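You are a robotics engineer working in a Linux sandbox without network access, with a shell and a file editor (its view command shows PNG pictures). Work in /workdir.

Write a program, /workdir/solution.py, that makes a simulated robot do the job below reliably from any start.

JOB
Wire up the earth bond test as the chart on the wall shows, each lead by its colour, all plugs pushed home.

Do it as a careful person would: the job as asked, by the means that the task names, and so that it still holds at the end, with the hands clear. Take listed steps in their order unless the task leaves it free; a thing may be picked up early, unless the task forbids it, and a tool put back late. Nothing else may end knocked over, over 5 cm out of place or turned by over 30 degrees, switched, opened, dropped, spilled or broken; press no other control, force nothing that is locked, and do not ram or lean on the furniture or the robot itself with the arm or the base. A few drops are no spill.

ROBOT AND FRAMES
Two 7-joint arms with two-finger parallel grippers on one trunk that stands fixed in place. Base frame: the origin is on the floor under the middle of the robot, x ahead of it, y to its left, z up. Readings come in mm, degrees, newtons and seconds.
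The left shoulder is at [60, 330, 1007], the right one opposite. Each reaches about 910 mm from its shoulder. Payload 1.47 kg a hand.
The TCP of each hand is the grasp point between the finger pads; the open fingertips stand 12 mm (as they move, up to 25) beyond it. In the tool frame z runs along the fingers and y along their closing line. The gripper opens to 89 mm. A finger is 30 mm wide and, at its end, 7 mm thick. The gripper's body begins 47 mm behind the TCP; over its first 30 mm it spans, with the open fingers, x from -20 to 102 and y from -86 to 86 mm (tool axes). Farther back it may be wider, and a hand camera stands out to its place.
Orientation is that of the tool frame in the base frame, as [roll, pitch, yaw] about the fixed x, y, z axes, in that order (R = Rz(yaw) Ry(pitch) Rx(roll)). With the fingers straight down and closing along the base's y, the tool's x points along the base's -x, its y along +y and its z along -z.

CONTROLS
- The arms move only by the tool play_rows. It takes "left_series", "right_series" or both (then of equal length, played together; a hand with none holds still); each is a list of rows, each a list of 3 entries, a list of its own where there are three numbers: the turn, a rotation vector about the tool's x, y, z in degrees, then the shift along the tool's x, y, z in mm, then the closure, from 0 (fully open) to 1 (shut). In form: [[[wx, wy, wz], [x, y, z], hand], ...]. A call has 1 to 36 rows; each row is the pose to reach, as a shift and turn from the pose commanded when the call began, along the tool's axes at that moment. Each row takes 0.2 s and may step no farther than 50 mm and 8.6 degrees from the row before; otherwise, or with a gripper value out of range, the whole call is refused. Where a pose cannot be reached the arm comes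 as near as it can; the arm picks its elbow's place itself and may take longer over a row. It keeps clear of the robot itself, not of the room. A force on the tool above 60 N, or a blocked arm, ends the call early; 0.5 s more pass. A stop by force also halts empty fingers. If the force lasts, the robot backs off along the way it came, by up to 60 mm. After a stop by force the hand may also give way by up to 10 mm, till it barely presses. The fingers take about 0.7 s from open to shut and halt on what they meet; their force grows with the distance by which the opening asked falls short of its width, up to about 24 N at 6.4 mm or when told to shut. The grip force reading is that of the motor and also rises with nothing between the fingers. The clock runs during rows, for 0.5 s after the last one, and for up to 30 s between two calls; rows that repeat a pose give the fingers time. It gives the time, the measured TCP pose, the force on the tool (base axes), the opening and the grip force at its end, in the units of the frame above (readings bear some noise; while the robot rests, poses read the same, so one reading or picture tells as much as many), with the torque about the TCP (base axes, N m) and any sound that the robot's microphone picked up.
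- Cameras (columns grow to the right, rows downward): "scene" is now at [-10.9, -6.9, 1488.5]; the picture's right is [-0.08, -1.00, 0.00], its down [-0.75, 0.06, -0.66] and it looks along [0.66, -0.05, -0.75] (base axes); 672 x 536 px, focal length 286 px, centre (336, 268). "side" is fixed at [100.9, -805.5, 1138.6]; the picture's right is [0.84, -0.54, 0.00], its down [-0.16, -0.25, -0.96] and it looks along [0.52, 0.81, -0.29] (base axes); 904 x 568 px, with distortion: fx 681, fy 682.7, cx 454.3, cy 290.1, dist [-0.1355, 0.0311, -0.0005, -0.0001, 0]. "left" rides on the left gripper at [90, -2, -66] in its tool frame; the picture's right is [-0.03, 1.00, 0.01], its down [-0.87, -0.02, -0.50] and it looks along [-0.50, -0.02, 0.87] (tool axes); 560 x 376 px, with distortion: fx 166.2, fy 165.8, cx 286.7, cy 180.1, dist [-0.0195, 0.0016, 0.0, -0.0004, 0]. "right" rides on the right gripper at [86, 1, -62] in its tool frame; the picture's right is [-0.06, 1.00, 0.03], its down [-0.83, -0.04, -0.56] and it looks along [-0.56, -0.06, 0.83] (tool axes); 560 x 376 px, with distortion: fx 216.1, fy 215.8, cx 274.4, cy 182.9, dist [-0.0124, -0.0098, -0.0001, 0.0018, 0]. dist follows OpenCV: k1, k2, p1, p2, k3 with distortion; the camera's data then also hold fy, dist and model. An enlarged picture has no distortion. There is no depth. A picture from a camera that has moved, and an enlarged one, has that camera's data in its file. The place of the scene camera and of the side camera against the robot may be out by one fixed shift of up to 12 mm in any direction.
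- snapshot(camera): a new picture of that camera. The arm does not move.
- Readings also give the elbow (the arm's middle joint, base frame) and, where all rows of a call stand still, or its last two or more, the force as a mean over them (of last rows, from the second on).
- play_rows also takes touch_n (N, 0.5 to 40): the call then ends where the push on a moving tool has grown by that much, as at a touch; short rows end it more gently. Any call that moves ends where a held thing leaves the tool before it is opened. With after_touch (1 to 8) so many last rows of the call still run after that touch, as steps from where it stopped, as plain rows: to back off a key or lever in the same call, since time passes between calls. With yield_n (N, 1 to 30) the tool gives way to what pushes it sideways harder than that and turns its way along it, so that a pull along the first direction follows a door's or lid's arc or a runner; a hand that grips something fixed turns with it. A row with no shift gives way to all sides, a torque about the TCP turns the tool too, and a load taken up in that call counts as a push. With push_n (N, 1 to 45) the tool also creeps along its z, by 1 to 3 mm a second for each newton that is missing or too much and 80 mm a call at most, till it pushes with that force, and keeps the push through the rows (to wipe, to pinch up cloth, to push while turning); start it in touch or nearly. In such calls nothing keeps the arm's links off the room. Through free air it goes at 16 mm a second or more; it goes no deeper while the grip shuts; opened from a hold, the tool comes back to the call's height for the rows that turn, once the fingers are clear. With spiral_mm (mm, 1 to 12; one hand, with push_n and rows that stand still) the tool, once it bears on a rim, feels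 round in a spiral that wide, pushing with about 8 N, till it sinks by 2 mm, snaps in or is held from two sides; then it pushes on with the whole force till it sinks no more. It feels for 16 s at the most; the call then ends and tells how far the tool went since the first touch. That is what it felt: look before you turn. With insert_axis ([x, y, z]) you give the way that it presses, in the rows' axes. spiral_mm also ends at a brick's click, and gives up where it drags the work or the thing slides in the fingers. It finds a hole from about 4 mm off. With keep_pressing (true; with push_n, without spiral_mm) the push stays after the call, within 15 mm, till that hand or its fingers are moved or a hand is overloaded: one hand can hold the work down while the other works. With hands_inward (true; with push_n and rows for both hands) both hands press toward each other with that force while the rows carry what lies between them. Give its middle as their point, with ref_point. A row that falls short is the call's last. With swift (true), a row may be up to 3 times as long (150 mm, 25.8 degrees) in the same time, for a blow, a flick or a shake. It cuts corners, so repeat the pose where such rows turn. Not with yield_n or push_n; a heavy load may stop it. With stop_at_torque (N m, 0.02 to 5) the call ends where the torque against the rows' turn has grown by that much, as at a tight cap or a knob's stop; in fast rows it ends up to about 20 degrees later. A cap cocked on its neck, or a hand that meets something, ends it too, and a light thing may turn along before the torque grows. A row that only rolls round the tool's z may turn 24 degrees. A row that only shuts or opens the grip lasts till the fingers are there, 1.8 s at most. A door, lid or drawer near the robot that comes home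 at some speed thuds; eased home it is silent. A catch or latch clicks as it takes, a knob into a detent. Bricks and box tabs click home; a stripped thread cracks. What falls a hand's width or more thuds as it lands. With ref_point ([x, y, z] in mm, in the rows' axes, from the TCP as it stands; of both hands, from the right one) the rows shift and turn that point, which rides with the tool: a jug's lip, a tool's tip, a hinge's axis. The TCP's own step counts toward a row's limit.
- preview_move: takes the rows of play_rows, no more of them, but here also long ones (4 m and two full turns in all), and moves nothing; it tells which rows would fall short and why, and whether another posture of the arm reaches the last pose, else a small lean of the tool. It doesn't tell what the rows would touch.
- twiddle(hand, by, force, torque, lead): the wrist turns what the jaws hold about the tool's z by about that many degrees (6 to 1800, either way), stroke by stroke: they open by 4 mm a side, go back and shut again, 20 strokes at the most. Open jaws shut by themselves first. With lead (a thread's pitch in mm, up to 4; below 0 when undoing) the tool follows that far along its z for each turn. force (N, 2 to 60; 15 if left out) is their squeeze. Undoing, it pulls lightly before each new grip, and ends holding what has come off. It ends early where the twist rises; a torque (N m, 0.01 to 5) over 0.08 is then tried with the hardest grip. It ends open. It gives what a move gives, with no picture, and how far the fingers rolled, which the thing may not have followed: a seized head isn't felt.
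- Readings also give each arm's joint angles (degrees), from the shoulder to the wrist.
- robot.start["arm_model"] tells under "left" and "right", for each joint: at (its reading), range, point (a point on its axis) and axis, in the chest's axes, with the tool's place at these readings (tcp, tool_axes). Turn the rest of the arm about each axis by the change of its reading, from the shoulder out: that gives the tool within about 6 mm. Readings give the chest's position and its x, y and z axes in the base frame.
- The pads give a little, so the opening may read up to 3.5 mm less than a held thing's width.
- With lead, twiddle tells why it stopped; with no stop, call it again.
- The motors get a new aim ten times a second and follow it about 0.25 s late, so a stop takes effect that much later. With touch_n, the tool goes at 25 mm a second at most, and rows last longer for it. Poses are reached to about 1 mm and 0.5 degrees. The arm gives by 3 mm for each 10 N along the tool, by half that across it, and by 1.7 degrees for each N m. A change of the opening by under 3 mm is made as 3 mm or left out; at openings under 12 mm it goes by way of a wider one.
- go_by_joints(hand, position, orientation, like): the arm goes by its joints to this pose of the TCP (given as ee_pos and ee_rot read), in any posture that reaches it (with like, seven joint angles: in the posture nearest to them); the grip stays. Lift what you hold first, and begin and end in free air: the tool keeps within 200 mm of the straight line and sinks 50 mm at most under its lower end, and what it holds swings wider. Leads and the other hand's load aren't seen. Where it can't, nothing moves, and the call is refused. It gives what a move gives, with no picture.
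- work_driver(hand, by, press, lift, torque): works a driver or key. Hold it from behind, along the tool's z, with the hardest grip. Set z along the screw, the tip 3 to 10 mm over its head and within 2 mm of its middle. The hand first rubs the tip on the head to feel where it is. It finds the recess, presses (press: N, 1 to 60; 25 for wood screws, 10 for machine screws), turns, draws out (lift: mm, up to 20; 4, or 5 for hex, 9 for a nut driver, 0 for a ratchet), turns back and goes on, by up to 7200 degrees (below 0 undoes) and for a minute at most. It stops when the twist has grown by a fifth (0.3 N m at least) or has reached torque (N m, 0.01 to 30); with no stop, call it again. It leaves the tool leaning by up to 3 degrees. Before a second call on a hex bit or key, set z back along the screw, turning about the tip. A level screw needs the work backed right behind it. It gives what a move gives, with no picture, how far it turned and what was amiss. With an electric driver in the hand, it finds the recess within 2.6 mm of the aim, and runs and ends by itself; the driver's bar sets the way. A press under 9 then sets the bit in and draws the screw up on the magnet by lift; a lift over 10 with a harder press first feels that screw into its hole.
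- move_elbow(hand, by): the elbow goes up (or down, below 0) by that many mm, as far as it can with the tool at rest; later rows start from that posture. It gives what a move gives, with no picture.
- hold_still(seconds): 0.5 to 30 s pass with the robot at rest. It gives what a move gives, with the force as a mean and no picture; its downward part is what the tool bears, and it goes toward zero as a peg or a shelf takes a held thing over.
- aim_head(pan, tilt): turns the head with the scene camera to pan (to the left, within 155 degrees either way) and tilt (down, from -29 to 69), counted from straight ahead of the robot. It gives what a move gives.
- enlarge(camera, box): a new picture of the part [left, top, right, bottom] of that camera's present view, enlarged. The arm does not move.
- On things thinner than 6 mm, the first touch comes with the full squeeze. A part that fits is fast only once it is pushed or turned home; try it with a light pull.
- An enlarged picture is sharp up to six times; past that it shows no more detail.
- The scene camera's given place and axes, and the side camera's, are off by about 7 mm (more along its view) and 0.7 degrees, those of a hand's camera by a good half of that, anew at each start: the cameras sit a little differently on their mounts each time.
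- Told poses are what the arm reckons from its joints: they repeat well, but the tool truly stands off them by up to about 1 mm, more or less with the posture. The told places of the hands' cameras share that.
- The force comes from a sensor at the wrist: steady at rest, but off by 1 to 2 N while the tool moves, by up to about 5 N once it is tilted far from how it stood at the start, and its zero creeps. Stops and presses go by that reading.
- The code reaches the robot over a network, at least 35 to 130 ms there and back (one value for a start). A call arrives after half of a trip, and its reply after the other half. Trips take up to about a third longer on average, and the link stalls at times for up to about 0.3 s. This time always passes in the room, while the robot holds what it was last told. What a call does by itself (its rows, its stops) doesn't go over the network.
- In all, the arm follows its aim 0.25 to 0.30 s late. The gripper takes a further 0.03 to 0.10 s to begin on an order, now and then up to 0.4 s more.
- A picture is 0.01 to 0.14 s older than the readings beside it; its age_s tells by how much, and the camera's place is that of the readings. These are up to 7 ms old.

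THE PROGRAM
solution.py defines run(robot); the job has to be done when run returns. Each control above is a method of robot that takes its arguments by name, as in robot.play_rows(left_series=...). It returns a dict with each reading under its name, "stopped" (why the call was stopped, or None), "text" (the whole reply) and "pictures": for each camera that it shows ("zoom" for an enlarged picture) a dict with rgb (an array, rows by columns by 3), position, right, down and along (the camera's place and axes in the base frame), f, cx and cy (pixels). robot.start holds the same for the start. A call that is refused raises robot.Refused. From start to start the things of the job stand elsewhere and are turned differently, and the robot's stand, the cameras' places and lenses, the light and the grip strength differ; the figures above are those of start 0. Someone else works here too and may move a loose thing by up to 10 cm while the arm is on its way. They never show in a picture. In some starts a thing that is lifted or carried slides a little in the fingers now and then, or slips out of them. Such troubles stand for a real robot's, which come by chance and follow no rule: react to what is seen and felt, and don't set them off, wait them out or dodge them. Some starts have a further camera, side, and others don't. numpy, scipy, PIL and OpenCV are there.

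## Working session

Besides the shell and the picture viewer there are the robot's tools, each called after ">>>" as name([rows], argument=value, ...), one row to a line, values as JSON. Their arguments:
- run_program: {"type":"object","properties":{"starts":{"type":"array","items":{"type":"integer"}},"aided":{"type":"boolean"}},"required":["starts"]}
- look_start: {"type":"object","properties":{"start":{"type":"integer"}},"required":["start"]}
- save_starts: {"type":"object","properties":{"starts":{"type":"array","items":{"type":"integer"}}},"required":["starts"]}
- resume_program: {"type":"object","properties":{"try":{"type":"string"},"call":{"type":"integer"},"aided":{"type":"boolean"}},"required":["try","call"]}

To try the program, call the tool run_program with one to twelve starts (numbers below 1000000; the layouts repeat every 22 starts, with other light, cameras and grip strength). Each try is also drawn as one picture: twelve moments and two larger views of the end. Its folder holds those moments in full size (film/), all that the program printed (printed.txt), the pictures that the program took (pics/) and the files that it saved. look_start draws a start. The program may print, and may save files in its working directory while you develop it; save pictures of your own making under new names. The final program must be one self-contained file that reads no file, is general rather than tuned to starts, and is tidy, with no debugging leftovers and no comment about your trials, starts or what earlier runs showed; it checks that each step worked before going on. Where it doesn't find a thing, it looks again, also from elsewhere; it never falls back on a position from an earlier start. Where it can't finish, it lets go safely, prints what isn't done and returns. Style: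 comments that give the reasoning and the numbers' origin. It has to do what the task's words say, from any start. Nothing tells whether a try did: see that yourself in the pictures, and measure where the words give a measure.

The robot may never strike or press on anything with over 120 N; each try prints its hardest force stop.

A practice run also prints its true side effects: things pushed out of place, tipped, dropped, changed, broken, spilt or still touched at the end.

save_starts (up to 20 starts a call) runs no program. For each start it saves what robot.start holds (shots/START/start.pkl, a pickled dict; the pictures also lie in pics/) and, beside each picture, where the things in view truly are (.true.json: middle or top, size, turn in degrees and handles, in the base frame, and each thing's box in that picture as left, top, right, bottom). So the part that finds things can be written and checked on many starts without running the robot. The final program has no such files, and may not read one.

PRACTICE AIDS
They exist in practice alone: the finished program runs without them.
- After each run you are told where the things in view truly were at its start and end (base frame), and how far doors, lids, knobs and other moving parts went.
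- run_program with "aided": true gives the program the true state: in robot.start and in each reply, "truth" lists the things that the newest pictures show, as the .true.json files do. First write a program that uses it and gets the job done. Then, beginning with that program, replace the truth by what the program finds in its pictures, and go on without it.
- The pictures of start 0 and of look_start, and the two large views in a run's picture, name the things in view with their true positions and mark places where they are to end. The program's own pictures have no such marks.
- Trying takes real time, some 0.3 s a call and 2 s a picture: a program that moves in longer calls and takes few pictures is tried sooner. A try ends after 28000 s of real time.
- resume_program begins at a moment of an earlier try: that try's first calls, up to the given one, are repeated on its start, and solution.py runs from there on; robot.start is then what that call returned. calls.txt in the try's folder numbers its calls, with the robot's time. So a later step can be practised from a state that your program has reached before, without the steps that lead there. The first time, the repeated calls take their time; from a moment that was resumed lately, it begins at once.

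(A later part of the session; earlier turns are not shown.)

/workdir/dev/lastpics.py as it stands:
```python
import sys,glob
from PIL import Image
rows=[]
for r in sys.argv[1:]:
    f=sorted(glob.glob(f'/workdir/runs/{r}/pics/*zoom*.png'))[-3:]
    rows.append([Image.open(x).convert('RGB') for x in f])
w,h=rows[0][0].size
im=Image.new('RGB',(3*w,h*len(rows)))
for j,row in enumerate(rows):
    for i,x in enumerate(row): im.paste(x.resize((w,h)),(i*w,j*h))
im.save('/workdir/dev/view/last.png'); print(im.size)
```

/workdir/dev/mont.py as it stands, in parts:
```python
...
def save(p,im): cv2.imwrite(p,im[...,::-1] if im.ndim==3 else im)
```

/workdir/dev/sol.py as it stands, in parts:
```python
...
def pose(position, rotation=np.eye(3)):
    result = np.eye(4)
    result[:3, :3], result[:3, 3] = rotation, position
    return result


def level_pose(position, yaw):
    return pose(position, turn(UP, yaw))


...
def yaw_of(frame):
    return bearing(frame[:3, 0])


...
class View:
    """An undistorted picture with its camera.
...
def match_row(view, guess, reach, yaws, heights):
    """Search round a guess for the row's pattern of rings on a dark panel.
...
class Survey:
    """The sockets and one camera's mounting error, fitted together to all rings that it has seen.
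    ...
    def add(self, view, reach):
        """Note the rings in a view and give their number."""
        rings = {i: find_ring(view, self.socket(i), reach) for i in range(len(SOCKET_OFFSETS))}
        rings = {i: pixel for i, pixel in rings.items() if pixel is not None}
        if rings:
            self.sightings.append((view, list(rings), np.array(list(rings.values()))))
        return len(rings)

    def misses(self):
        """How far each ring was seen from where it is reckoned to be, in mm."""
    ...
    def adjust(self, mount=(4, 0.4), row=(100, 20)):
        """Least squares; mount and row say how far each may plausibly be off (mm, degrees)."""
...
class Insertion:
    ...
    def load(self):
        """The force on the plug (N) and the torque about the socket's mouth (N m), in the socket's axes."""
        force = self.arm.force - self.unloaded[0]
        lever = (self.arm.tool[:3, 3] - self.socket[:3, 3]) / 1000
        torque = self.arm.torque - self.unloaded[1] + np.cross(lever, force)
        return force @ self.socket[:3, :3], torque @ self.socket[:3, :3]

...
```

>>> run_program(starts=[1023,1024,1025,1026,1027,1028,1029,1030,1031,1032,1033], aided=false)

```text
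start 1023: the program ran to its end; ended at 768 s after 429 calls; force stops 0; side effects: none; picture: runs/025_start1023/film.png
truly, at the start (base frame, mm): green lead middle [531.0, 479.0, 741.0]; green plug middle [632.0, 430.0, 744.0], turned -138.0 degrees; green plug middle [587.0, 398.0, 744.0], turned -115.0 degrees; red lead middle [480.0, 260.0, 741.0]; red plug middle [561.0, 279.0, 744.0], turned -108.0 degrees; red plug middle [600.0, 229.0, 744.0], turned -88.0 degrees; black lead middle [548.0, 88.0, 741.0]; black plug middle [655.0, 143.0, 744.0], turned -76.0 degrees; black plug middle [575.0, 155.0, 744.0], turned -59.0 degrees; yellow lead middle [390.0, -50.0, 739.0]; yellow plug middle [464.0, 27.0, 744.0], turned -96.0 degrees; yellow plug middle [523.0, -86.0, 744.0], turned -90.0 degrees; blue lead middle [556.0, -300.0, 741.0]; blue plug middle [642.0, -277.0, 744.0], turned -137.0 degrees; blue plug middle [671.0, -382.0, 744.0], turned -111.0 degrees
truly, at the end (base frame, mm): green lead middle [578.0, 219.0, 757.0]; green plug middle [683.0, 295.0, 781.0], turned -94.0 degrees; green plug middle [673.0, 130.0, 781.0], turned -94.0 degrees; red lead middle [579.0, 159.0, 757.0]; red plug middle [681.0, 255.0, 781.0], turned -93.0 degrees; red plug middle [668.0, 50.0, 781.0], turned -94.0 degrees; black lead middle [575.0, 99.0, 756.0]; black plug middle [678.0, 215.0, 781.0], turned -93.0 degrees; black plug middle [666.0, 10.0, 781.0], turned -94.0 degrees; yellow lead middle [566.0, -13.0, 756.0]; yellow plug middle [671.0, 90.0, 781.0], turned -93.0 degrees; yellow plug middle [658.0, -115.0, 781.0], turned -94.0 degrees; blue lead middle [554.0, -97.0, 757.0]; blue plug middle [663.0, -30.0, 781.0], turned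 -94.0 degrees; blue plug middle [655.0, -154.0, 781.0], turned -94.0 degrees; round brush middle [441.0, -542.0, 789.0], turned -112.0 degrees
All five leads are plugged in as the chart shows.

start 1024: the program ran to its end; ended at 672 s after 369 calls; force stops 0; side effects: none; picture: runs/025_start1024/film.png
truly, at the start (base frame, mm): green lead middle [570.0, 323.0, 745.0]; green plug middle [617.0, 399.0, 748.0], turned -91.0 degrees; green plug middle [719.0, 331.0, 748.0], turned -55.0 degrees; red lead middle [458.0, 179.0, 745.0]; red plug middle [568.0, 236.0, 748.0], turned -88.0 degrees; red plug middle [545.0, 176.0, 748.0], turned -49.0 degrees; black lead middle [480.0, -17.0, 746.0]; black plug middle [539.0, 56.0, 748.0], turned -71.0 degrees; black plug middle [592.0, -4.0, 748.0], turned -84.0 degrees; yellow lead middle [485.0, -93.0, 745.0]; yellow plug middle [597.0, -34.0, 748.0], turned -70.0 degrees; yellow plug middle [578.0, -113.0, 748.0], turned -74.0 degrees; blue lead middle [484.0, -297.0, 745.0]; blue plug middle [576.0, -233.0, 748.0], turned -57.0 degrees; blue plug middle [588.0, -325.0, 748.0], turned -72.0 degrees
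truly, at the end (base frame, mm): green lead middle [551.0, 147.0, 763.0]; green plug middle [649.0, 237.0, 785.0], turned -85.0 degrees; green plug middle [664.0, 73.0, 785.0], turned -85.0 degrees; red lead middle [565.0, 85.0, 761.0]; red plug middle [653.0, 197.0, 785.0], turned -85.0 degrees; red plug middle [671.0, -7.0, 785.0], turned -85.0 degrees; black lead middle [569.0, 49.0, 763.0]; black plug middle [656.0, 158.0, 785.0], turned -85.0 degrees; black plug middle [675.0, -46.0, 785.0], turned -85.0 degrees; yellow lead middle [581.0, -64.0, 760.0]; yellow plug middle [667.0, 33.0, 785.0], turned -85.0 degrees; yellow plug middle [686.0, -171.0, 785.0], turned -85.0 degrees; blue lead middle [586.0, -144.0, 761.0]; blue plug middle [678.0, -87.0, 785.0], turned -85.0 degrees; blue plug middle [689.0, -211.0, 785.0], turned -85.0 degrees; card cover middle [393.0, 748.0, 757.0], turned -83.0 degrees
All five leads are plugged in as the chart shows.

start 1025: the program ran to its end; ended at 650 s after 380 calls; force stops 0; side effects: none; picture: runs/025_start1025/film.png
truly, at the start (base frame, mm): green lead middle [483.0, 325.0, 736.0]; green plug middle [597.0, 365.0, 739.0], turned -96.0 degrees; green plug middle [578.0, 310.0, 739.0], turned -77.0 degrees; red lead middle [448.0, 184.0, 736.0]; red plug middle [487.0, 302.0, 739.0], turned -56.0 degrees; red plug middle [580.0, 197.0, 739.0], turned -53.0 degrees; black lead middle [465.0, 12.0, 735.0]; black plug middle [531.0, 64.0, 739.0], turned -56.0 degrees; black plug middle [594.0, 34.0, 739.0], turned -48.0 degrees; yellow lead middle [453.0, -120.0, 736.0]; yellow plug middle [573.0, -74.0, 739.0], turned -69.0 degrees; yellow plug middle [538.0, -127.0, 739.0], turned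 -75.0 degrees; blue lead middle [545.0, -225.0, 735.0]; blue plug middle [646.0, -159.0, 739.0], turned -93.0 degrees; blue plug middle [624.0, -203.0, 739.0], turned -65.0 degrees
truly, at the end (base frame, mm): green lead middle [533.0, 175.0, 752.0]; green plug middle [626.0, 275.0, 776.0], turned -84.0 degrees; green plug middle [642.0, 111.0, 776.0], turned -84.0 degrees; red lead middle [543.0, 118.0, 756.0]; red plug middle [630.0, 235.0, 776.0], turned -15.0 degrees; red plug middle [650.0, 31.0, 776.0], turned -85.0 degrees; black lead middle [546.0, 98.0, 750.0]; black plug middle [634.0, 195.0, 776.0], turned -84.0 degrees; black plug middle [654.0, -8.0, 776.0], turned -84.0 degrees; yellow lead middle [560.0, -46.0, 750.0]; yellow plug middle [646.0, 71.0, 776.0], turned -84.0 degrees; yellow plug middle [666.0, -133.0, 776.0], turned -85.0 degrees; blue lead middle [569.0, -145.0, 752.0]; blue plug middle [658.0, -48.0, 776.0], turned -84.0 degrees; blue plug middle [671.0, -173.0, 776.0], turned -84.0 degrees; round brush middle [479.0, -602.0, 782.0], turned -51.0 degrees
All five leads are plugged in as the chart shows.

start 1026: the program ran to its end; ended at 1068 s after 577 calls; force stops 0; side effects: none; picture: runs/025_start1026/film.png
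truly, at the start (base frame, mm): green lead middle [528.0, 583.0, 746.0]; green plug middle [645.0, 597.0, 750.0], turned -84.0 degrees; green plug middle [614.0, 533.0, 750.0], turned -108.0 degrees; red lead middle [396.0, 214.0, 747.0]; red plug middle [489.0, 301.0, 750.0], turned -64.0 degrees; red plug middle [495.0, 200.0, 750.0], turned -63.0 degrees; black lead middle [468.0, 220.0, 746.0]; black plug middle [594.0, 224.0, 750.0], turned -93.0 degrees; black plug middle [521.0, 125.0, 750.0], turned -148.0 degrees; yellow lead middle [471.0, -17.0, 746.0]; yellow plug middle [599.0, 60.0, 750.0], turned -59.0 degrees; yellow plug middle [551.0, -93.0, 750.0], turned -107.0 degrees; blue lead middle [597.0, -323.0, 746.0]; blue plug middle [639.0, -228.0, 750.0], turned -50.0 degrees; blue plug middle [715.0, -279.0, 750.0], turned -40.0 degrees
truly, at the end (base frame, mm): green lead middle [513.0, 283.0, 762.0]; green plug middle [605.0, 371.0, 787.0], turned -85.0 degrees; green plug middle [621.0, 207.0, 787.0], turned -85.0 degrees; red lead middle [525.0, 220.0, 761.0]; red plug middle [609.0, 331.0, 786.0], turned -84.0 degrees; red plug middle [628.0, 128.0, 786.0], turned -85.0 degrees; black lead middle [527.0, 171.0, 764.0]; black plug middle [613.0, 292.0, 787.0], turned -84.0 degrees; black plug middle [632.0, 88.0, 787.0], turned -85.0 degrees; yellow lead middle [537.0, 52.0, 761.0]; yellow plug middle [625.0, 167.0, 786.0], turned -84.0 degrees; yellow plug middle [644.0, -37.0, 786.0], turned -85.0 degrees; blue lead middle [539.0, -12.0, 762.0]; blue plug middle [636.0, 48.0, 787.0], turned -84.0 degrees; blue plug middle [648.0, -77.0, 787.0], turned -84.0 degrees; round brush middle [517.0, -488.0, 797.0], turned -93.0 degrees
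All five leads are plugged in as the chart shows.

start 1027: the program ran to its end; ended at 833 s after 473 calls; force stops 0; side effects: none; picture: runs/025_start1027/film.png
truly, at the start (base frame, mm): green lead middle [405.0, 418.0, 749.0]; green plug middle [517.0, 406.0, 754.0], turned -101.0 degrees; green plug middle [493.0, 374.0, 754.0], turned -107.0 degrees; red lead middle [523.0, 201.0, 750.0]; red plug middle [610.0, 256.0, 754.0], turned -53.0 degrees; red plug middle [626.0, 182.0, 754.0], turned -113.0 degrees; black lead middle [564.0, 15.0, 750.0]; black plug middle [683.0, 32.0, 754.0], turned -93.0 degrees; black plug middle [651.0, -56.0, 754.0], turned -112.0 degrees; yellow lead middle [437.0, -15.0, 749.0]; yellow plug middle [541.0, 28.0, 754.0], turned -77.0 degrees; yellow plug middle [543.0, -67.0, 754.0], turned -94.0 degrees; blue lead middle [603.0, -272.0, 750.0]; blue plug middle [678.0, -203.0, 754.0], turned -77.0 degrees; blue plug middle [735.0, -291.0, 754.0], turned -82.0 degrees
truly, at the end (base frame, mm): green lead middle [586.0, 244.0, 766.0]; green plug middle [680.0, 334.0, 791.0], turned -86.0 degrees; green plug middle [692.0, 170.0, 791.0], turned -86.0 degrees; red lead middle [596.0, 186.0, 763.0]; red plug middle [683.0, 294.0, 790.0], turned -86.0 degrees; red plug middle [698.0, 90.0, 790.0], turned -86.0 degrees; black lead middle [601.0, 152.0, 766.0]; black plug middle [686.0, 254.0, 791.0], turned -86.0 degrees; black plug middle [701.0, 50.0, 791.0], turned -86.0 degrees; yellow lead middle [605.0, 20.0, 766.0]; yellow plug middle [695.0, 130.0, 791.0], turned -86.0 degrees; yellow plug middle [709.0, -75.0, 791.0], turned -86.0 degrees; blue lead middle [605.0, -62.0, 766.0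]; blue plug middle [703.0, 10.0, 791.0], turned -86.0 degrees; blue plug middle [712.0, -115.0, 791.0], turned -86.0 degrees; round brush middle [509.0, -595.0, 803.0], turned -76.0 degrees
All five leads are plugged in as the chart shows.

start 1028: the program ran to its end; ended at 817 s after 435 calls; force stops 0; side effects: none; picture: runs/025_start1028/film.png
truly, at the start (base frame, mm): green lead middle [586.0, 444.0, 733.0]; green plug middle [694.0, 520.0, 737.0], turned -72.0 degrees; green plug middle [685.0, 414.0, 737.0], turned -61.0 degrees; red lead middle [445.0, 263.0, 733.0]; red plug middle [533.0, 243.0, 737.0], turned -115.0 degrees; red plug middle [550.0, 225.0, 737.0], turned -97.0 degrees; black lead middle [470.0, -16.0, 733.0]; black plug middle [586.0, 40.0, 737.0], turned -72.0 degrees; black plug middle [559.0, -20.0, 737.0], turned -74.0 degrees; yellow lead middle [474.0, -178.0, 733.0]; yellow plug middle [584.0, -146.0, 737.0], turned -80.0 degrees; yellow plug middle [576.0, -243.0, 737.0], turned -110.0 degrees; blue lead middle [431.0, -164.0, 735.0]; blue plug middle [465.0, -175.0, 737.0], turned 179.0 degrees; blue plug middle [518.0, -290.0, 737.0], turned -162.0 degrees
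truly, at the end (base frame, mm): green lead middle [533.0, 233.0, 750.0]; green plug middle [638.0, 301.0, 774.0], turned -93.0 degrees; green plug middle [629.0, 137.0, 774.0], turned -93.0 degrees; red lead middle [536.0, 165.0, 748.0]; red plug middle [636.0, 261.0, 774.0], turned -93.0 degrees; red plug middle [625.0, 57.0, 774.0], turned -94.0 degrees; black lead middle [531.0, 123.0, 748.0]; black plug middle [634.0, 221.0, 774.0], turned -93.0 degrees; black plug middle [623.0, 17.0, 773.0], turned -93.0 degrees; yellow lead middle [524.0, -3.0, 748.0]; yellow plug middle [627.0, 97.0, 774.0], turned -93.0 degrees; yellow plug middle [616.0, -108.0, 774.0], turned -93.0 degrees; blue lead middle [514.0, -89.0, 750.0]; blue plug middle [620.0, -23.0, 774.0], turned -93.0 degrees; blue plug middle [614.0, -148.0, 774.0], turned -93.0 degrees; round brush middle [354.0, -631.0, 783.0], turned -59.0 degrees
All five leads are plugged in as the chart shows.

start 1029: the program ran to its end; ended at 709 s after 410 calls; force stops 0; side effects: none; picture: runs/025_start1029/film.png
truly, at the start (base frame, mm): green lead middle [391.0, 363.0, 735.0]; green plug middle [447.0, 409.0, 738.0], turned -79.0 degrees; green plug middle [534.0, 379.0, 738.0], turned -87.0 degrees; red lead middle [474.0, 300.0, 734.0]; red plug middle [592.0, 235.0, 738.0], turned -101.0 degrees; red plug middle [521.0, 287.0, 738.0], turned -90.0 degrees; black lead middle [460.0, 149.0, 734.0]; black plug middle [549.0, 198.0, 738.0], turned -80.0 degrees; black plug middle [580.0, 97.0, 738.0], turned -106.0 degrees; yellow lead middle [404.0, -15.0, 735.0]; yellow plug middle [493.0, 69.0, 738.0], turned -37.0 degrees; yellow plug middle [511.0, -38.0, 738.0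], turned -87.0 degrees; blue lead middle [561.0, -225.0, 734.0]; blue plug middle [638.0, -165.0, 738.0], turned -83.0 degrees; blue plug middle [685.0, -228.0, 738.0], turned -84.0 degrees
truly, at the end (base frame, mm): green lead middle [501.0, 291.0, 750.0]; green plug middle [595.0, 381.0, 775.0], turned -85.0 degrees; green plug middle [610.0, 217.0, 775.0], turned -85.0 degrees; red lead middle [512.0, 238.0, 749.0]; red plug middle [598.0, 341.0, 775.0], turned -85.0 degrees; red plug middle [617.0, 137.0, 775.0], turned -85.0 degrees; black lead middle [514.0, 199.0, 749.0]; black plug middle [602.0, 301.0, 774.0], turned -85.0 degrees; black plug middle [620.0, 97.0, 775.0], turned -85.0 degrees; yellow lead middle [526.0, 70.0, 750.0]; yellow plug middle [613.0, 176.0, 774.0], turned -85.0 degrees; yellow plug middle [631.0, -27.0, 774.0], turned -85.0 degrees; blue lead middle [527.0, -17.0, 751.0]; blue plug middle [624.0, 57.0, 774.0], turned -85.0 degrees; blue plug middle [635.0, -67.0, 775.0], turned -85.0 degrees; round brush middle [460.0, -543.0, 782.0], turned -28.0 degrees
All five leads are plugged in as the chart shows.

start 1030: the program ran to its end; ended at 760 s after 446 calls; force stops 0; side effects: none; picture: runs/025_start1030/film.png
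truly, at the start (base frame, mm): green lead middle [426.0, 325.0, 740.0]; green plug middle [499.0, 389.0, 743.0], turned -31.0 degrees; green plug middle [529.0, 341.0, 743.0], turned -71.0 degrees; red lead middle [484.0, 264.0, 739.0]; red plug middle [567.0, 198.0, 743.0], turned -137.0 degrees; red plug middle [541.0, 183.0, 743.0], turned -123.0 degrees; black lead middle [431.0, 58.0, 739.0]; black plug middle [507.0, 153.0, 743.0], turned -38.0 degrees; black plug middle [520.0, 91.0, 743.0], turned -46.0 degrees; yellow lead middle [419.0, -142.0, 739.0]; yellow plug middle [478.0, -39.0, 743.0], turned -34.0 degrees; yellow plug middle [518.0, -109.0, 743.0], turned -42.0 degrees; blue lead middle [475.0, -245.0, 739.0]; blue plug middle [613.0, -267.0, 743.0], turned -122.0 degrees; blue plug middle [497.0, -346.0, 743.0], turned -137.0 degrees
truly, at the end (base frame, mm): green lead middle [501.0, 218.0, 755.0]; green plug middle [599.0, 295.0, 780.0], turned -90.0 degrees; green plug middle [599.0, 130.0, 780.0], turned -90.0 degrees; red lead middle [504.0, 137.0, 756.0]; red plug middle [599.0, 255.0, 779.0], turned -90.0 degrees; red plug middle [600.0, 50.0, 780.0], turned -90.0 degrees; black lead middle [502.0, 116.0, 754.0]; black plug middle [599.0, 215.0, 779.0], turned -90.0 degrees; black plug middle [600.0, 10.0, 779.0], turned -90.0 degrees; yellow lead middle [504.0, -10.0, 754.0]; yellow plug middle [600.0, 90.0, 779.0], turned -90.0 degrees; yellow plug middle [600.0, -115.0, 779.0], turned -90.0 degrees; blue lead middle [502.0, -96.0, 756.0]; blue plug middle [600.0, -30.0, 780.0], turned -90.0 degrees; blue plug middle [600.0, -155.0, 780.0], turned -90.0 degrees; round brush middle [453.0, -609.0, 793.0], turned -53.0 degrees
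All five leads are plugged in as the chart shows.

start 1031: the program ran to its end; ended at 973 s after 634 calls; force stops 0; side effects: none; picture: runs/025_start1031/film.png
truly, at the start (base frame, mm): green lead middle [570.0, 296.0, 747.0]; green plug middle [631.0, 366.0, 751.0], turned -51.0 degrees; green plug middle [676.0, 344.0, 751.0], turned -55.0 degrees; red lead middle [420.0, 196.0, 747.0]; red plug middle [530.0, 219.0, 751.0], turned -101.0 degrees; red plug middle [513.0, 111.0, 751.0], turned -122.0 degrees; black lead middle [443.0, 20.0, 747.0]; black plug middle [516.0, 56.0, 751.0], turned -124.0 degrees; black plug middle [566.0, -9.0, 751.0], turned -89.0 degrees; yellow lead middle [409.0, -106.0, 747.0]; yellow plug middle [536.0, -145.0, 751.0], turned -115.0 degrees; yellow plug middle [446.0, -203.0, 751.0], turned -136.0 degrees; blue lead middle [434.0, -337.0, 747.0]; blue plug middle [524.0, -330.0, 751.0], turned -138.0 degrees; blue plug middle [517.0, -458.0, 751.0], turned -141.0 degrees
truly, at the end (base frame, mm): green lead middle [497.0, 101.0, 763.0]; green plug middle [603.0, 175.0, 788.0], turned -94.0 degrees; green plug middle [591.0, 10.0, 788.0], turned -94.0 degrees; red lead middle [496.0, 41.0, 764.0]; red plug middle [600.0, 135.0, 788.0], turned -94.0 degrees; red plug middle [585.0, -70.0, 788.0], turned -94.0 degrees; black lead middle [494.0, -10.0, 763.0]; black plug middle [597.0, 95.0, 788.0], turned -94.0 degrees; black plug middle [582.0, -109.0, 788.0], turned -94.0 degrees; yellow lead middle [484.0, -124.0, 763.0]; yellow plug middle [588.0, -30.0, 788.0], turned -94.0 degrees; yellow plug middle [573.0, -234.0, 788.0], turned -94.0 degrees; blue lead middle [472.0, -214.0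, 764.0]; blue plug middle [580.0, -149.0, 788.0], turned -94.0 degrees; blue plug middle [571.0, -274.0, 787.0], turned -94.0 degrees; cleaner bottle middle [450.0, -653.0, 800.0], turned -93.0 degrees
Trying again: the left hand couldn't measure the sockets.
Trying again: the left hand couldn't measure the sockets.
Trying again: the left hand couldn't measure the sockets.
Trying again: the left hand couldn't measure the sockets.
Trying again: the left hand couldn't measure the sockets.
Trying again: the left hand couldn't measure the sockets.
All five leads are plugged in as the chart shows.

start 1032: the program ran to its end; ended at 722 s after 430 calls; force stops 0; side effects: none; picture: runs/025_start1032/film.png
truly, at the start (base frame, mm): green lead middle [404.0, 313.0, 737.0]; green plug middle [454.0, 435.0, 741.0], turned -50.0 degrees; green plug middle [526.0, 321.0, 741.0], turned -51.0 degrees; red lead middle [372.0, 160.0, 740.0]; red plug middle [492.0, 156.0, 742.0], turned -73.0 degrees; red plug middle [449.0, 172.0, 741.0], turned -83.0 degrees; black lead middle [427.0, 98.0, 738.0]; black plug middle [552.0, 60.0, 741.0], turned -120.0 degrees; black plug middle [511.0, 58.0, 741.0], turned -106.0 degrees; yellow lead middle [385.0, -6.0, 737.0]; yellow plug middle [512.0, 15.0, 741.0], turned -86.0 degrees; yellow plug middle [456.0, -47.0, 741.0], turned -88.0 degrees; blue lead middle [345.0, -240.0, 736.0]; blue plug middle [464.0, -158.0, 741.0], turned -57.0 degrees; blue plug middle [423.0, -267.0, 741.0], turned -80.0 degrees
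truly, at the end (base frame, mm): green lead middle [500.0, 253.0, 755.0]; green plug middle [600.0, 342.0, 778.0], turned -88.0 degrees; green plug middle [606.0, 178.0, 778.0], turned -88.0 degrees; red lead middle [508.0, 196.0, 752.0]; red plug middle [602.0, 302.0, 778.0], turned -88.0 degrees; red plug middle [608.0, 98.0, 778.0], turned -88.0 degrees; black lead middle [504.0, 149.0, 754.0]; black plug middle [603.0, 262.0, 778.0], turned -88.0 degrees; black plug middle [609.0, 58.0, 778.0], turned -88.0 degrees; yellow lead middle [515.0, 31.0, 756.0]; yellow plug middle [607.0, 137.0, 778.0], turned -88.0 degrees; yellow plug middle [613.0, -67.0, 778.0], turned -88.0 degrees; blue lead middle [512.0, -49.0, 754.0]; blue plug middle [611.0, 18.0, 778.0], turned -88.0 degrees; blue plug middle [615.0, -107.0, 778.0], turned -88.0 degrees; round brush middle [438.0, -498.0, 787.0], turned -145.0 degrees
All five leads are plugged in as the chart shows.

start 1033: the program ran to its end; ended at 728 s after 421 calls; force stops 0; side effects: none; picture: runs/025_start1033/film.png
truly, at the start (base frame, mm): green lead middle [511.0, 313.0, 751.0]; green plug middle [578.0, 393.0, 754.0], turned -77.0 degrees; green plug middle [647.0, 298.0, 754.0], turned -83.0 degrees; red lead middle [443.0, 49.0, 751.0]; red plug middle [557.0, 133.0, 754.0], turned -69.0 degrees; red plug middle [530.0, 37.0, 754.0], turned -47.0 degrees; black lead middle [435.0, -118.0, 751.0]; black plug middle [499.0, -31.0, 754.0], turned -51.0 degrees; black plug middle [534.0, -74.0, 754.0], turned -51.0 degrees; yellow lead middle [454.0, -193.0, 753.0]; yellow plug middle [560.0, -185.0, 754.0], turned -112.0 degrees; yellow plug middle [550.0, -215.0, 754.0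], turned -81.0 degrees; blue lead middle [525.0, -436.0, 751.0]; blue plug middle [629.0, -476.0, 754.0], turned -128.0 degrees; blue plug middle [605.0, -483.0, 754.0], turned -109.0 degrees
truly, at the end (base frame, mm): green lead middle [513.0, 72.0, 768.0]; green plug middle [613.0, 162.0, 791.0], turned -89.0 degrees; green plug middle [617.0, -3.0, 791.0], turned -89.0 degrees; red lead middle [517.0, 18.0, 766.0]; red plug middle [614.0, 122.0, 791.0], turned -89.0 degrees; red plug middle [619.0, -83.0, 791.0], turned -89.0 degrees; black lead middle [519.0, -22.0, 768.0]; black plug middle [615.0, 82.0, 791.0], turned -88.0 degrees; black plug middle [620.0, -123.0, 791.0], turned -89.0 degrees; yellow lead middle [522.0, -148.0, 768.0]; yellow plug middle [618.0, -43.0, 791.0], turned -88.0 degrees; yellow plug middle [623.0, -248.0, 791.0], turned -89.0 degrees; blue lead middle [519.0, -231.0, 768.0]; blue plug middle [620.0, -163.0, 791.0], turned -89.0 degrees; blue plug middle [623.0, -288.0, 792.0], turned -88.0 degrees; round brush middle [465.0, -724.0, 798.0], turned -33.0 degrees
All five leads are plugged in as the chart shows.
```

```bash
cd /workdir && ls; sed -i 's#/workdir/dev/view/#/workdir/view/#' dev/lastpics.py; mkdir -p view; python3 dev/lastpics.py 024_start1018 024_start1015 025_start1025; ls runs/025_start1031/pics | grep png | head -80 | tr '\n' ' '; sed -n 1,60p runs/025_start1031/calls.txt | awk '{printf "%s:%s ", $1,$4}'
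```

```text
__pycache__
dev
exp
pics
runs
shots
solution.py
src
src_v1
src_v2
start0
view
(1680, 1125)
000_left.png 000_right.png 000_scene.png 000_side.png 005_scene.png 006_zoom.png 008_scene.png 009_zoom.png 011_zoom.png 014_zoom.png 016_zoom.png 018_zoom.png 021_zoom.png 023_zoom.png 025_zoom.png 028_zoom.png 030_zoom.png 032_zoom.png 037_scene.png 038_zoom.png 040_scene.png 041_zoom.png 043_zoom.png 046_zoom.png 048_zoom.png 050_zoom.png 053_zoom.png 055_zoom.png 057_zoom.png 060_zoom.png 062_zoom.png 064_zoom.png 069_scene.png 070_zoom.png 072_scene.png 073_zoom.png 075_zoom.png 078_zoom.png 080_zoom.png 082_zoom.png 085_zoom.png 087_zoom.png 089_zoom.png 092_zoom.png 094_zoom.png 096_zoom.png 101_scene.png 102_zoom.png 104_scene.png 105_zoom.png 107_zoom.png 109_zoom.png 112_zoom.png 114_zoom.png 116_zoom.png 119_zoom.png 121_zoom.png 123_zoom.png 126_zoom.png 128_zoom.png 133_scene.png 134_zoom.png 136_scene.png 137_zoom.png 139_zoom.png 141_zoom.png 143_zoom.png 146_zoom.png 148_zoom.png 150_zoom.png 152_zoom.png 155_zoom.png 157_zoom.png 159_zoom.png 164_scene.png 165_zoom.png 167_scene.png 168_zoom.png 170_zoom.png 172_zoom.png 1:go_by_joints 2:go_by_joints 3:aim_head 4:snapshot 5:enlarge 6:aim_head 7:snapshot 8:enlarge 9:go_by_joints 10:enlarge 11:play_rows 12:enlarge 13:play_rows 14:enlarge 15:play_rows 16:enlarge 17:play_rows 18:enlarge 19:play_rows 20:enlarge 21:play_rows 22:enlarge 23:play_rows 24:enlarge 25:play_rows 26:enlarge 27:play_rows 28:enlarge 29:play_rows 30:go_by_joints 31:aim_head 32:snapshot 33:enlarge 34:aim_head 35:snapshot 36:enlarge 37:go_by_joints 38:enlarge 39:play_rows 40:enlarge 41:play_rows 42:enlarge 43:play_rows 44:enlarge 45:play_rows 46:enlarge 47:play_rows 48:enlarge 49:play_rows 50:enlarge 51:play_rows 52:enlarge 53:play_rows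 54:enlarge 55:play_rows 56:enlarge 57:play_rows 58:go_by_joints 59:aim_head 60:snapshot 
```

View /workdir/view/last.png

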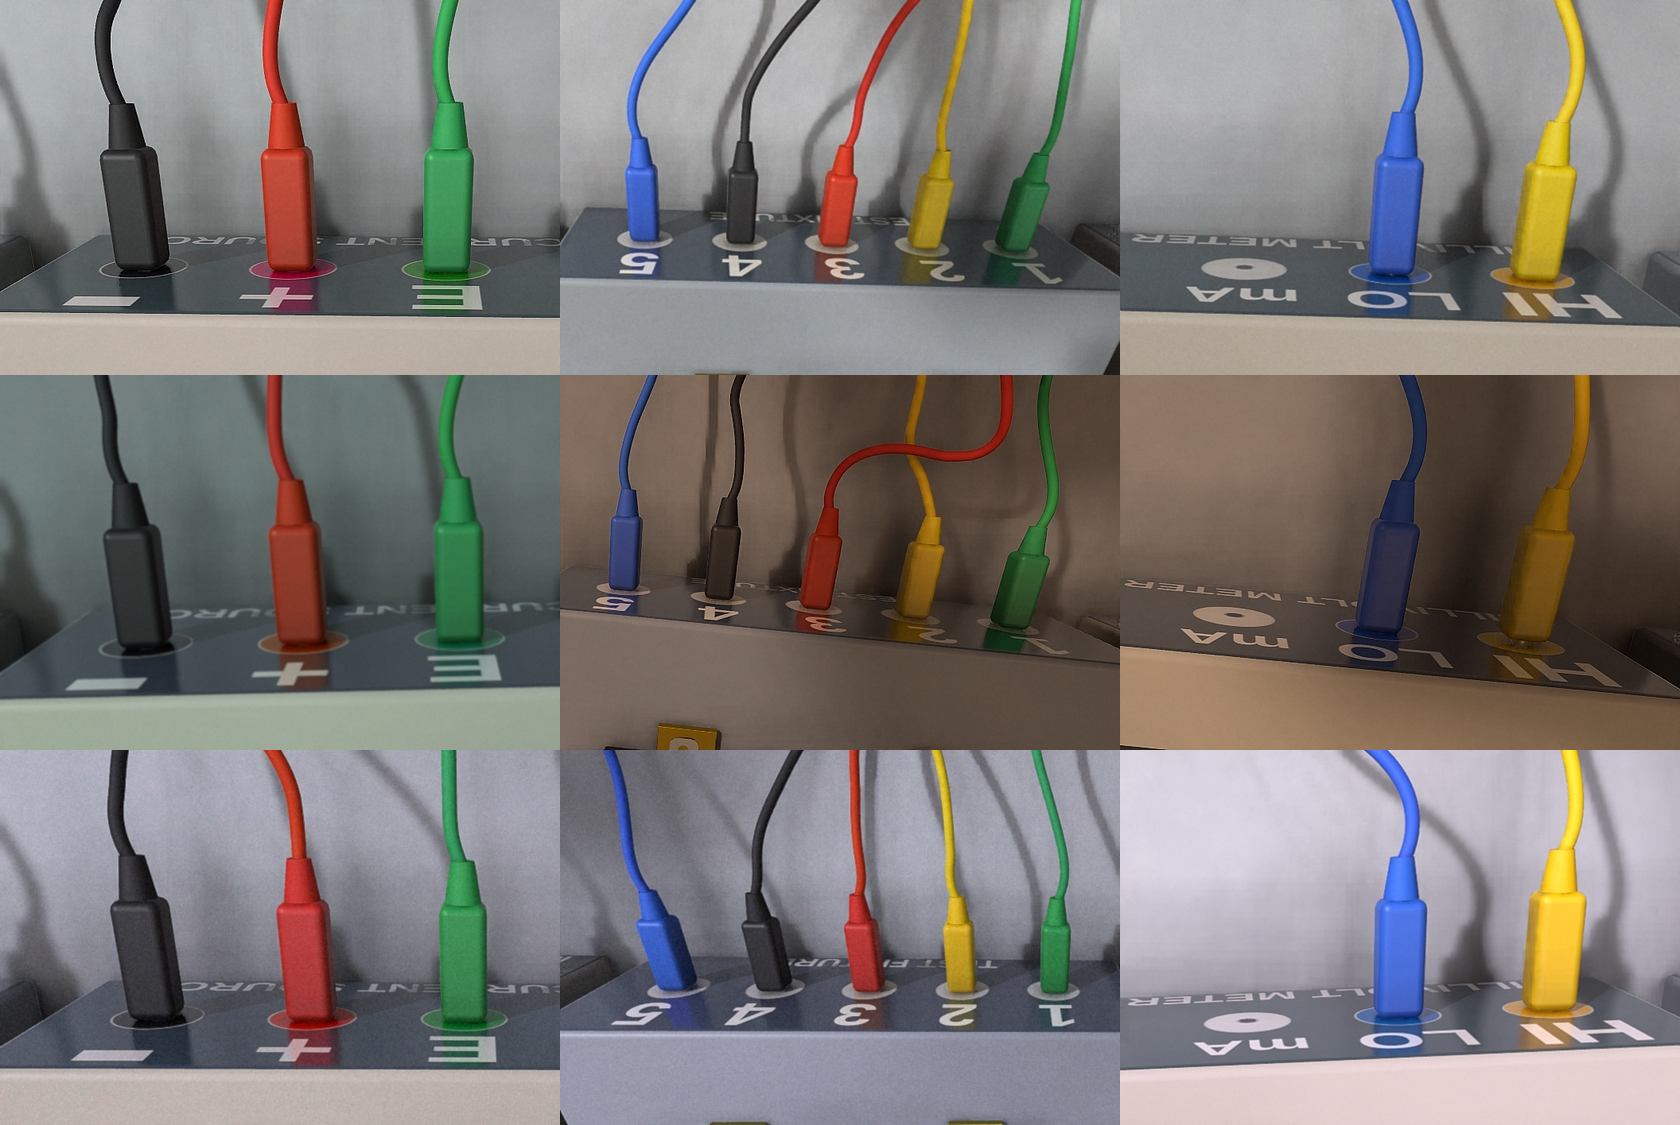

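```bash
cd /workdir/dev && cat > replay.py <<'E'
import sys,glob,json,numpy as np
from PIL import Image
import sol as S
def pics(run):
    out=[]
    for f in sorted(glob.glob(f'/workdir/runs/{run}/pics/*.png')):
        if '/000_' in f: continue
        d=json.load(open(f[:-4]+'.json')); d['rgb']=np.array(Image.open(f).convert('RGB')); d['file']=f.split('/')[-1]
        out.append(d)
    return out
def is_head(d): return d['position'][2]>1400
def rough_of(p):
    sh,row=S.match_row(S.View(p[0]), S.level_pose([0,0,785],3)@S.pose([700,0,0]),(220,350),np.arange(-30,30.1,1.5),[0])
    sh2,row=S.match_row(S.View(p[1]),row,(50,30),np.arange(-2,2.1,.5),np.arange(-24,25,6))
    return row
def survey(ps,row,verbose=True):
    v=S.View(ps[0])
    share,closer=S.match_row(v,row,(45,35),np.arange(-3,3.1,.5),np.arange(-30,31,3))
    s=S.Survey(closer); n=s.add(v,6); s.adjust()
    if verbose: print(ps[0]['file'],'share %.2f'%share,n,closer[:3,3].round(1),s.row[:3,3].round(1))
    for d in ps[1:]:
        n=s.add(S.View(d,s.correction),10)
        if n: s.adjust()
        if verbose: print(' ',d['file'],n,s.sightings[-1][1] if n else '',s.row[:3,3].round(1),s.correction.round(2))
    m=np.linalg.norm(s.misses(),axis=1)
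    if verbose: print(' N',len(m),'median',np.median(m).round(2),'max',m.max().round(2))
    return s
if __name__=='__main__':
    P=pics(sys.argv[1]); row=rough_of(P); print(row[:3,3],S.yaw_of(row))
    groups=[];cur=[]
    for d in P:
        if is_head(d):
            if cur: groups.append(cur); cur=[]
        else: cur.append(d)
    for g in groups:
        if len(g)<8: break
        survey(g[:10],row)
        if len(g)>10: survey(g[10:],row)
E
python3 replay.py 025_start1031 | sed -n '1,24p;68,100p'
python3 - <<'E'
from PIL import Image
fs='011 014 016 018 021 023 025 028 030 032'.split()
im=Image.new('RGB',(560*3,376*4))
for i,f in enumerate(fs): im.paste(Image.open(f'/workdir/runs/025_start1031/pics/{f}_zoom.png'),(560*(i%3),376*(i//3)))
im.save('/workdir/view/s1031.png')
E
```

```text
[595.71993327 -65.6390097  797.        ] -3.999999999999999
011_zoom.png share 0.73 8 [596.9 -80.8 791. ] [596.6 -77.9 786.9]
  014_zoom.png 2 [0, 1] [594.  -73.1 786.7] [ 2.37 -4.24 -2.43 -0.25  0.17 -0.58]
  016_zoom.png 2 [0, 1] [593.8 -76.1 788.9] [-0.19 -3.84 -3.87 -0.47  0.11 -0.54]
  018_zoom.png 4 [3, 4, 5, 6] [594.4 -75.8 787.2] [ 0.03 -1.2  -1.88 -0.04  0.07 -0.03]
  021_zoom.png 5 [2, 3, 4, 5, 6] [597.7 -73.8 784.9] [ 2.17 -4.69  3.89 -0.42 -0.01 -0.88]
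  023_zoom.png 5 [4, 5, 6, 7, 8] [597.  -72.6 788.9] [ 4.34 -0.5   0.19 -0.19 -0.12 -0.64]
  025_zoom.png 5 [3, 5, 6, 7, 8] [597.5 -75.1 788.7] [ 1.87 -1.86  0.78 -0.39 -0.12 -0.86]
  028_zoom.png 3 [6, 8, 9] [597.7 -75.4 788.6] [ 1.32 -1.99  0.71 -0.39 -0.05 -0.92]
  030_zoom.png 3 [1, 3, 4] [598.  -75.2 788.6] [ 0.98 -1.79  0.6  -0.38  0.04 -0.92]
  032_zoom.png 2 [0, 1] [598.2 -74.9 788.3] [ 0.82 -1.51  0.65 -0.31  0.11 -0.96]
 N 39 median 0.51 max 1.5
043_zoom.png share 0.76 8 [596.9 -80.8 791. ] [596.5 -77.8 786.8]
  046_zoom.png 2 [0, 1] [593.9 -71.7 786.2] [ 3.27 -5.03 -2.12 -0.31  0.26 -0.61]
  048_zoom.png 2 [0, 1] [593.6 -75.9 788.5] [-0.48 -5.17 -3.67 -0.64  0.18 -0.56]
  050_zoom.png 4 [3, 4, 5, 6] [594.4 -75.7 786.8] [-0.31 -2.6  -1.6  -0.23  0.15 -0.07]
  053_zoom.png 5 [2, 3, 4, 5, 6] [597.9 -74.1 785.1] [ 1.78 -5.01  3.96 -0.52  0.   -0.94]
  055_zoom.png 5 [4, 5, 6, 7, 8] [597.3 -73.4 788.7] [ 3.6  -1.24  0.69 -0.36 -0.12 -0.62]
  057_zoom.png 4 [3, 5, 6, 7] [597.7 -74.9 788.3] [ 1.94 -2.29  0.92 -0.49 -0.08 -0.77]
  060_zoom.png 3 [6, 8, 9] [597.9 -75.2 788.2] [ 1.41 -2.52  0.87 -0.5  -0.01 -0.82]
  062_zoom.png 3 [1, 3, 4] [598.1 -75.1 788.2] [ 1.16 -2.32  0.82 -0.48  0.06 -0.82]
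  064_zoom.png 2 [0, 1] [598.3 -74.8 787.9] [ 1.05 -2.04  0.8  -0.4   0.12 -0.86]
 N 38 median 0.52 max 1.53
075_zoom.png share 0.74 8 [596.9 -80.8 791. ] [596.5 -77.8 786.9]
200_zoom.png share 0.75 8 [592.4 -72.8 785. ] [596.4 -77.7 786.7]
  202_zoom.png 2 [0, 1] [593.7 -71.  786.5] [ 3.64 -5.5  -2.52 -0.43  0.32 -0.63]
  204_zoom.png 2 [0, 1] [593.3 -75.8 789. ] [-0.49 -5.59 -4.3  -0.77  0.22 -0.56]
  206_zoom.png 4 [3, 4, 5, 6] [593.9 -75.5 787.4] [-0.19 -3.01 -2.39 -0.35  0.17 -0.06]
  209_zoom.png 5 [2, 3, 4, 5, 6] [597.7 -74.1 785.8] [ 1.74 -5.29  3.46 -0.65  0.01 -0.98]
  211_zoom.png 5 [4, 5, 6, 7, 8] [597.3 -74.  788.9] [ 3.03 -1.89  0.73 -0.54 -0.14 -0.58]
  213_zoom.png 4 [3, 5, 6, 7] [597.7 -75.  788.6] [ 1.76 -2.52  0.92 -0.62 -0.08 -0.69]
  215_zoom.png 3 [6, 8, 9] [597.9 -75.5 788.4] [ 1.07 -2.85  0.85 -0.62 -0.01 -0.79]
  217_zoom.png 3 [1, 3, 4] [598.  -75.4 788.5] [ 0.87 -2.57  0.67 -0.58  0.05 -0.8 ]
  220_zoom.png 2 [0, 1] [598.1 -75.2 788.2] [ 0.74 -2.29  0.61 -0.49  0.1  -0.84]
 N 38 median 0.47 max 1.78
224_zoom.png share 0.81 7 [602.9 -71.2 785. ] [604.5 -70.2 786.9]
  226_zoom.png 3 [8, 9, 10] [602.  -69.1 785.5] [ 0.34 -1.15 -1.44  0.25 -0.09 -0.13]
  228_zoom.png 3 [8, 9, 10] [602.3 -72.  786.6] [-1.85  0.74 -1.57  0.39 -0.2  -0.04]
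  231_zoom.png 5 [4, 5, 6, 7, 8] [598.9 -71.4 787.8] [-4.06 -0.42 -4.42  0.34  0.1  -0.18]
  233_zoom.png 5 [4, 5, 6, 7, 8] [598.4 -70.7 787.8] [-3.56 -0.3  -5.59  0.35  0.09 -0.35]
  235_zoom.png 4 [3, 4, 5, 6] [598.4 -70.9 787.6] [-3.5  -0.52 -5.2   0.37  0.06 -0.26]
  237_zoom.png 4 [3, 4, 5, 7] [598.4 -71.1 787.9] [-3.51 -0.12 -5.1   0.39  0.05 -0.29]
  239_zoom.png 2 [1, 4] [598.5 -71.  787.8] [-3.41 -0.21 -5.12  0.38  0.04 -0.26]
  241_zoom.png 4 [4, 6, 7, 9] [598.5 -71.  787.8] [-3.4  -0.29 -5.06  0.37  0.05 -0.27]
  244_zoom.png 3 [8, 9, 10] [598.5 -71.  787.8] [-3.38 -0.34 -5.03  0.36  0.05 -0.27]
 N 40 median 0.16 max 0.63
```

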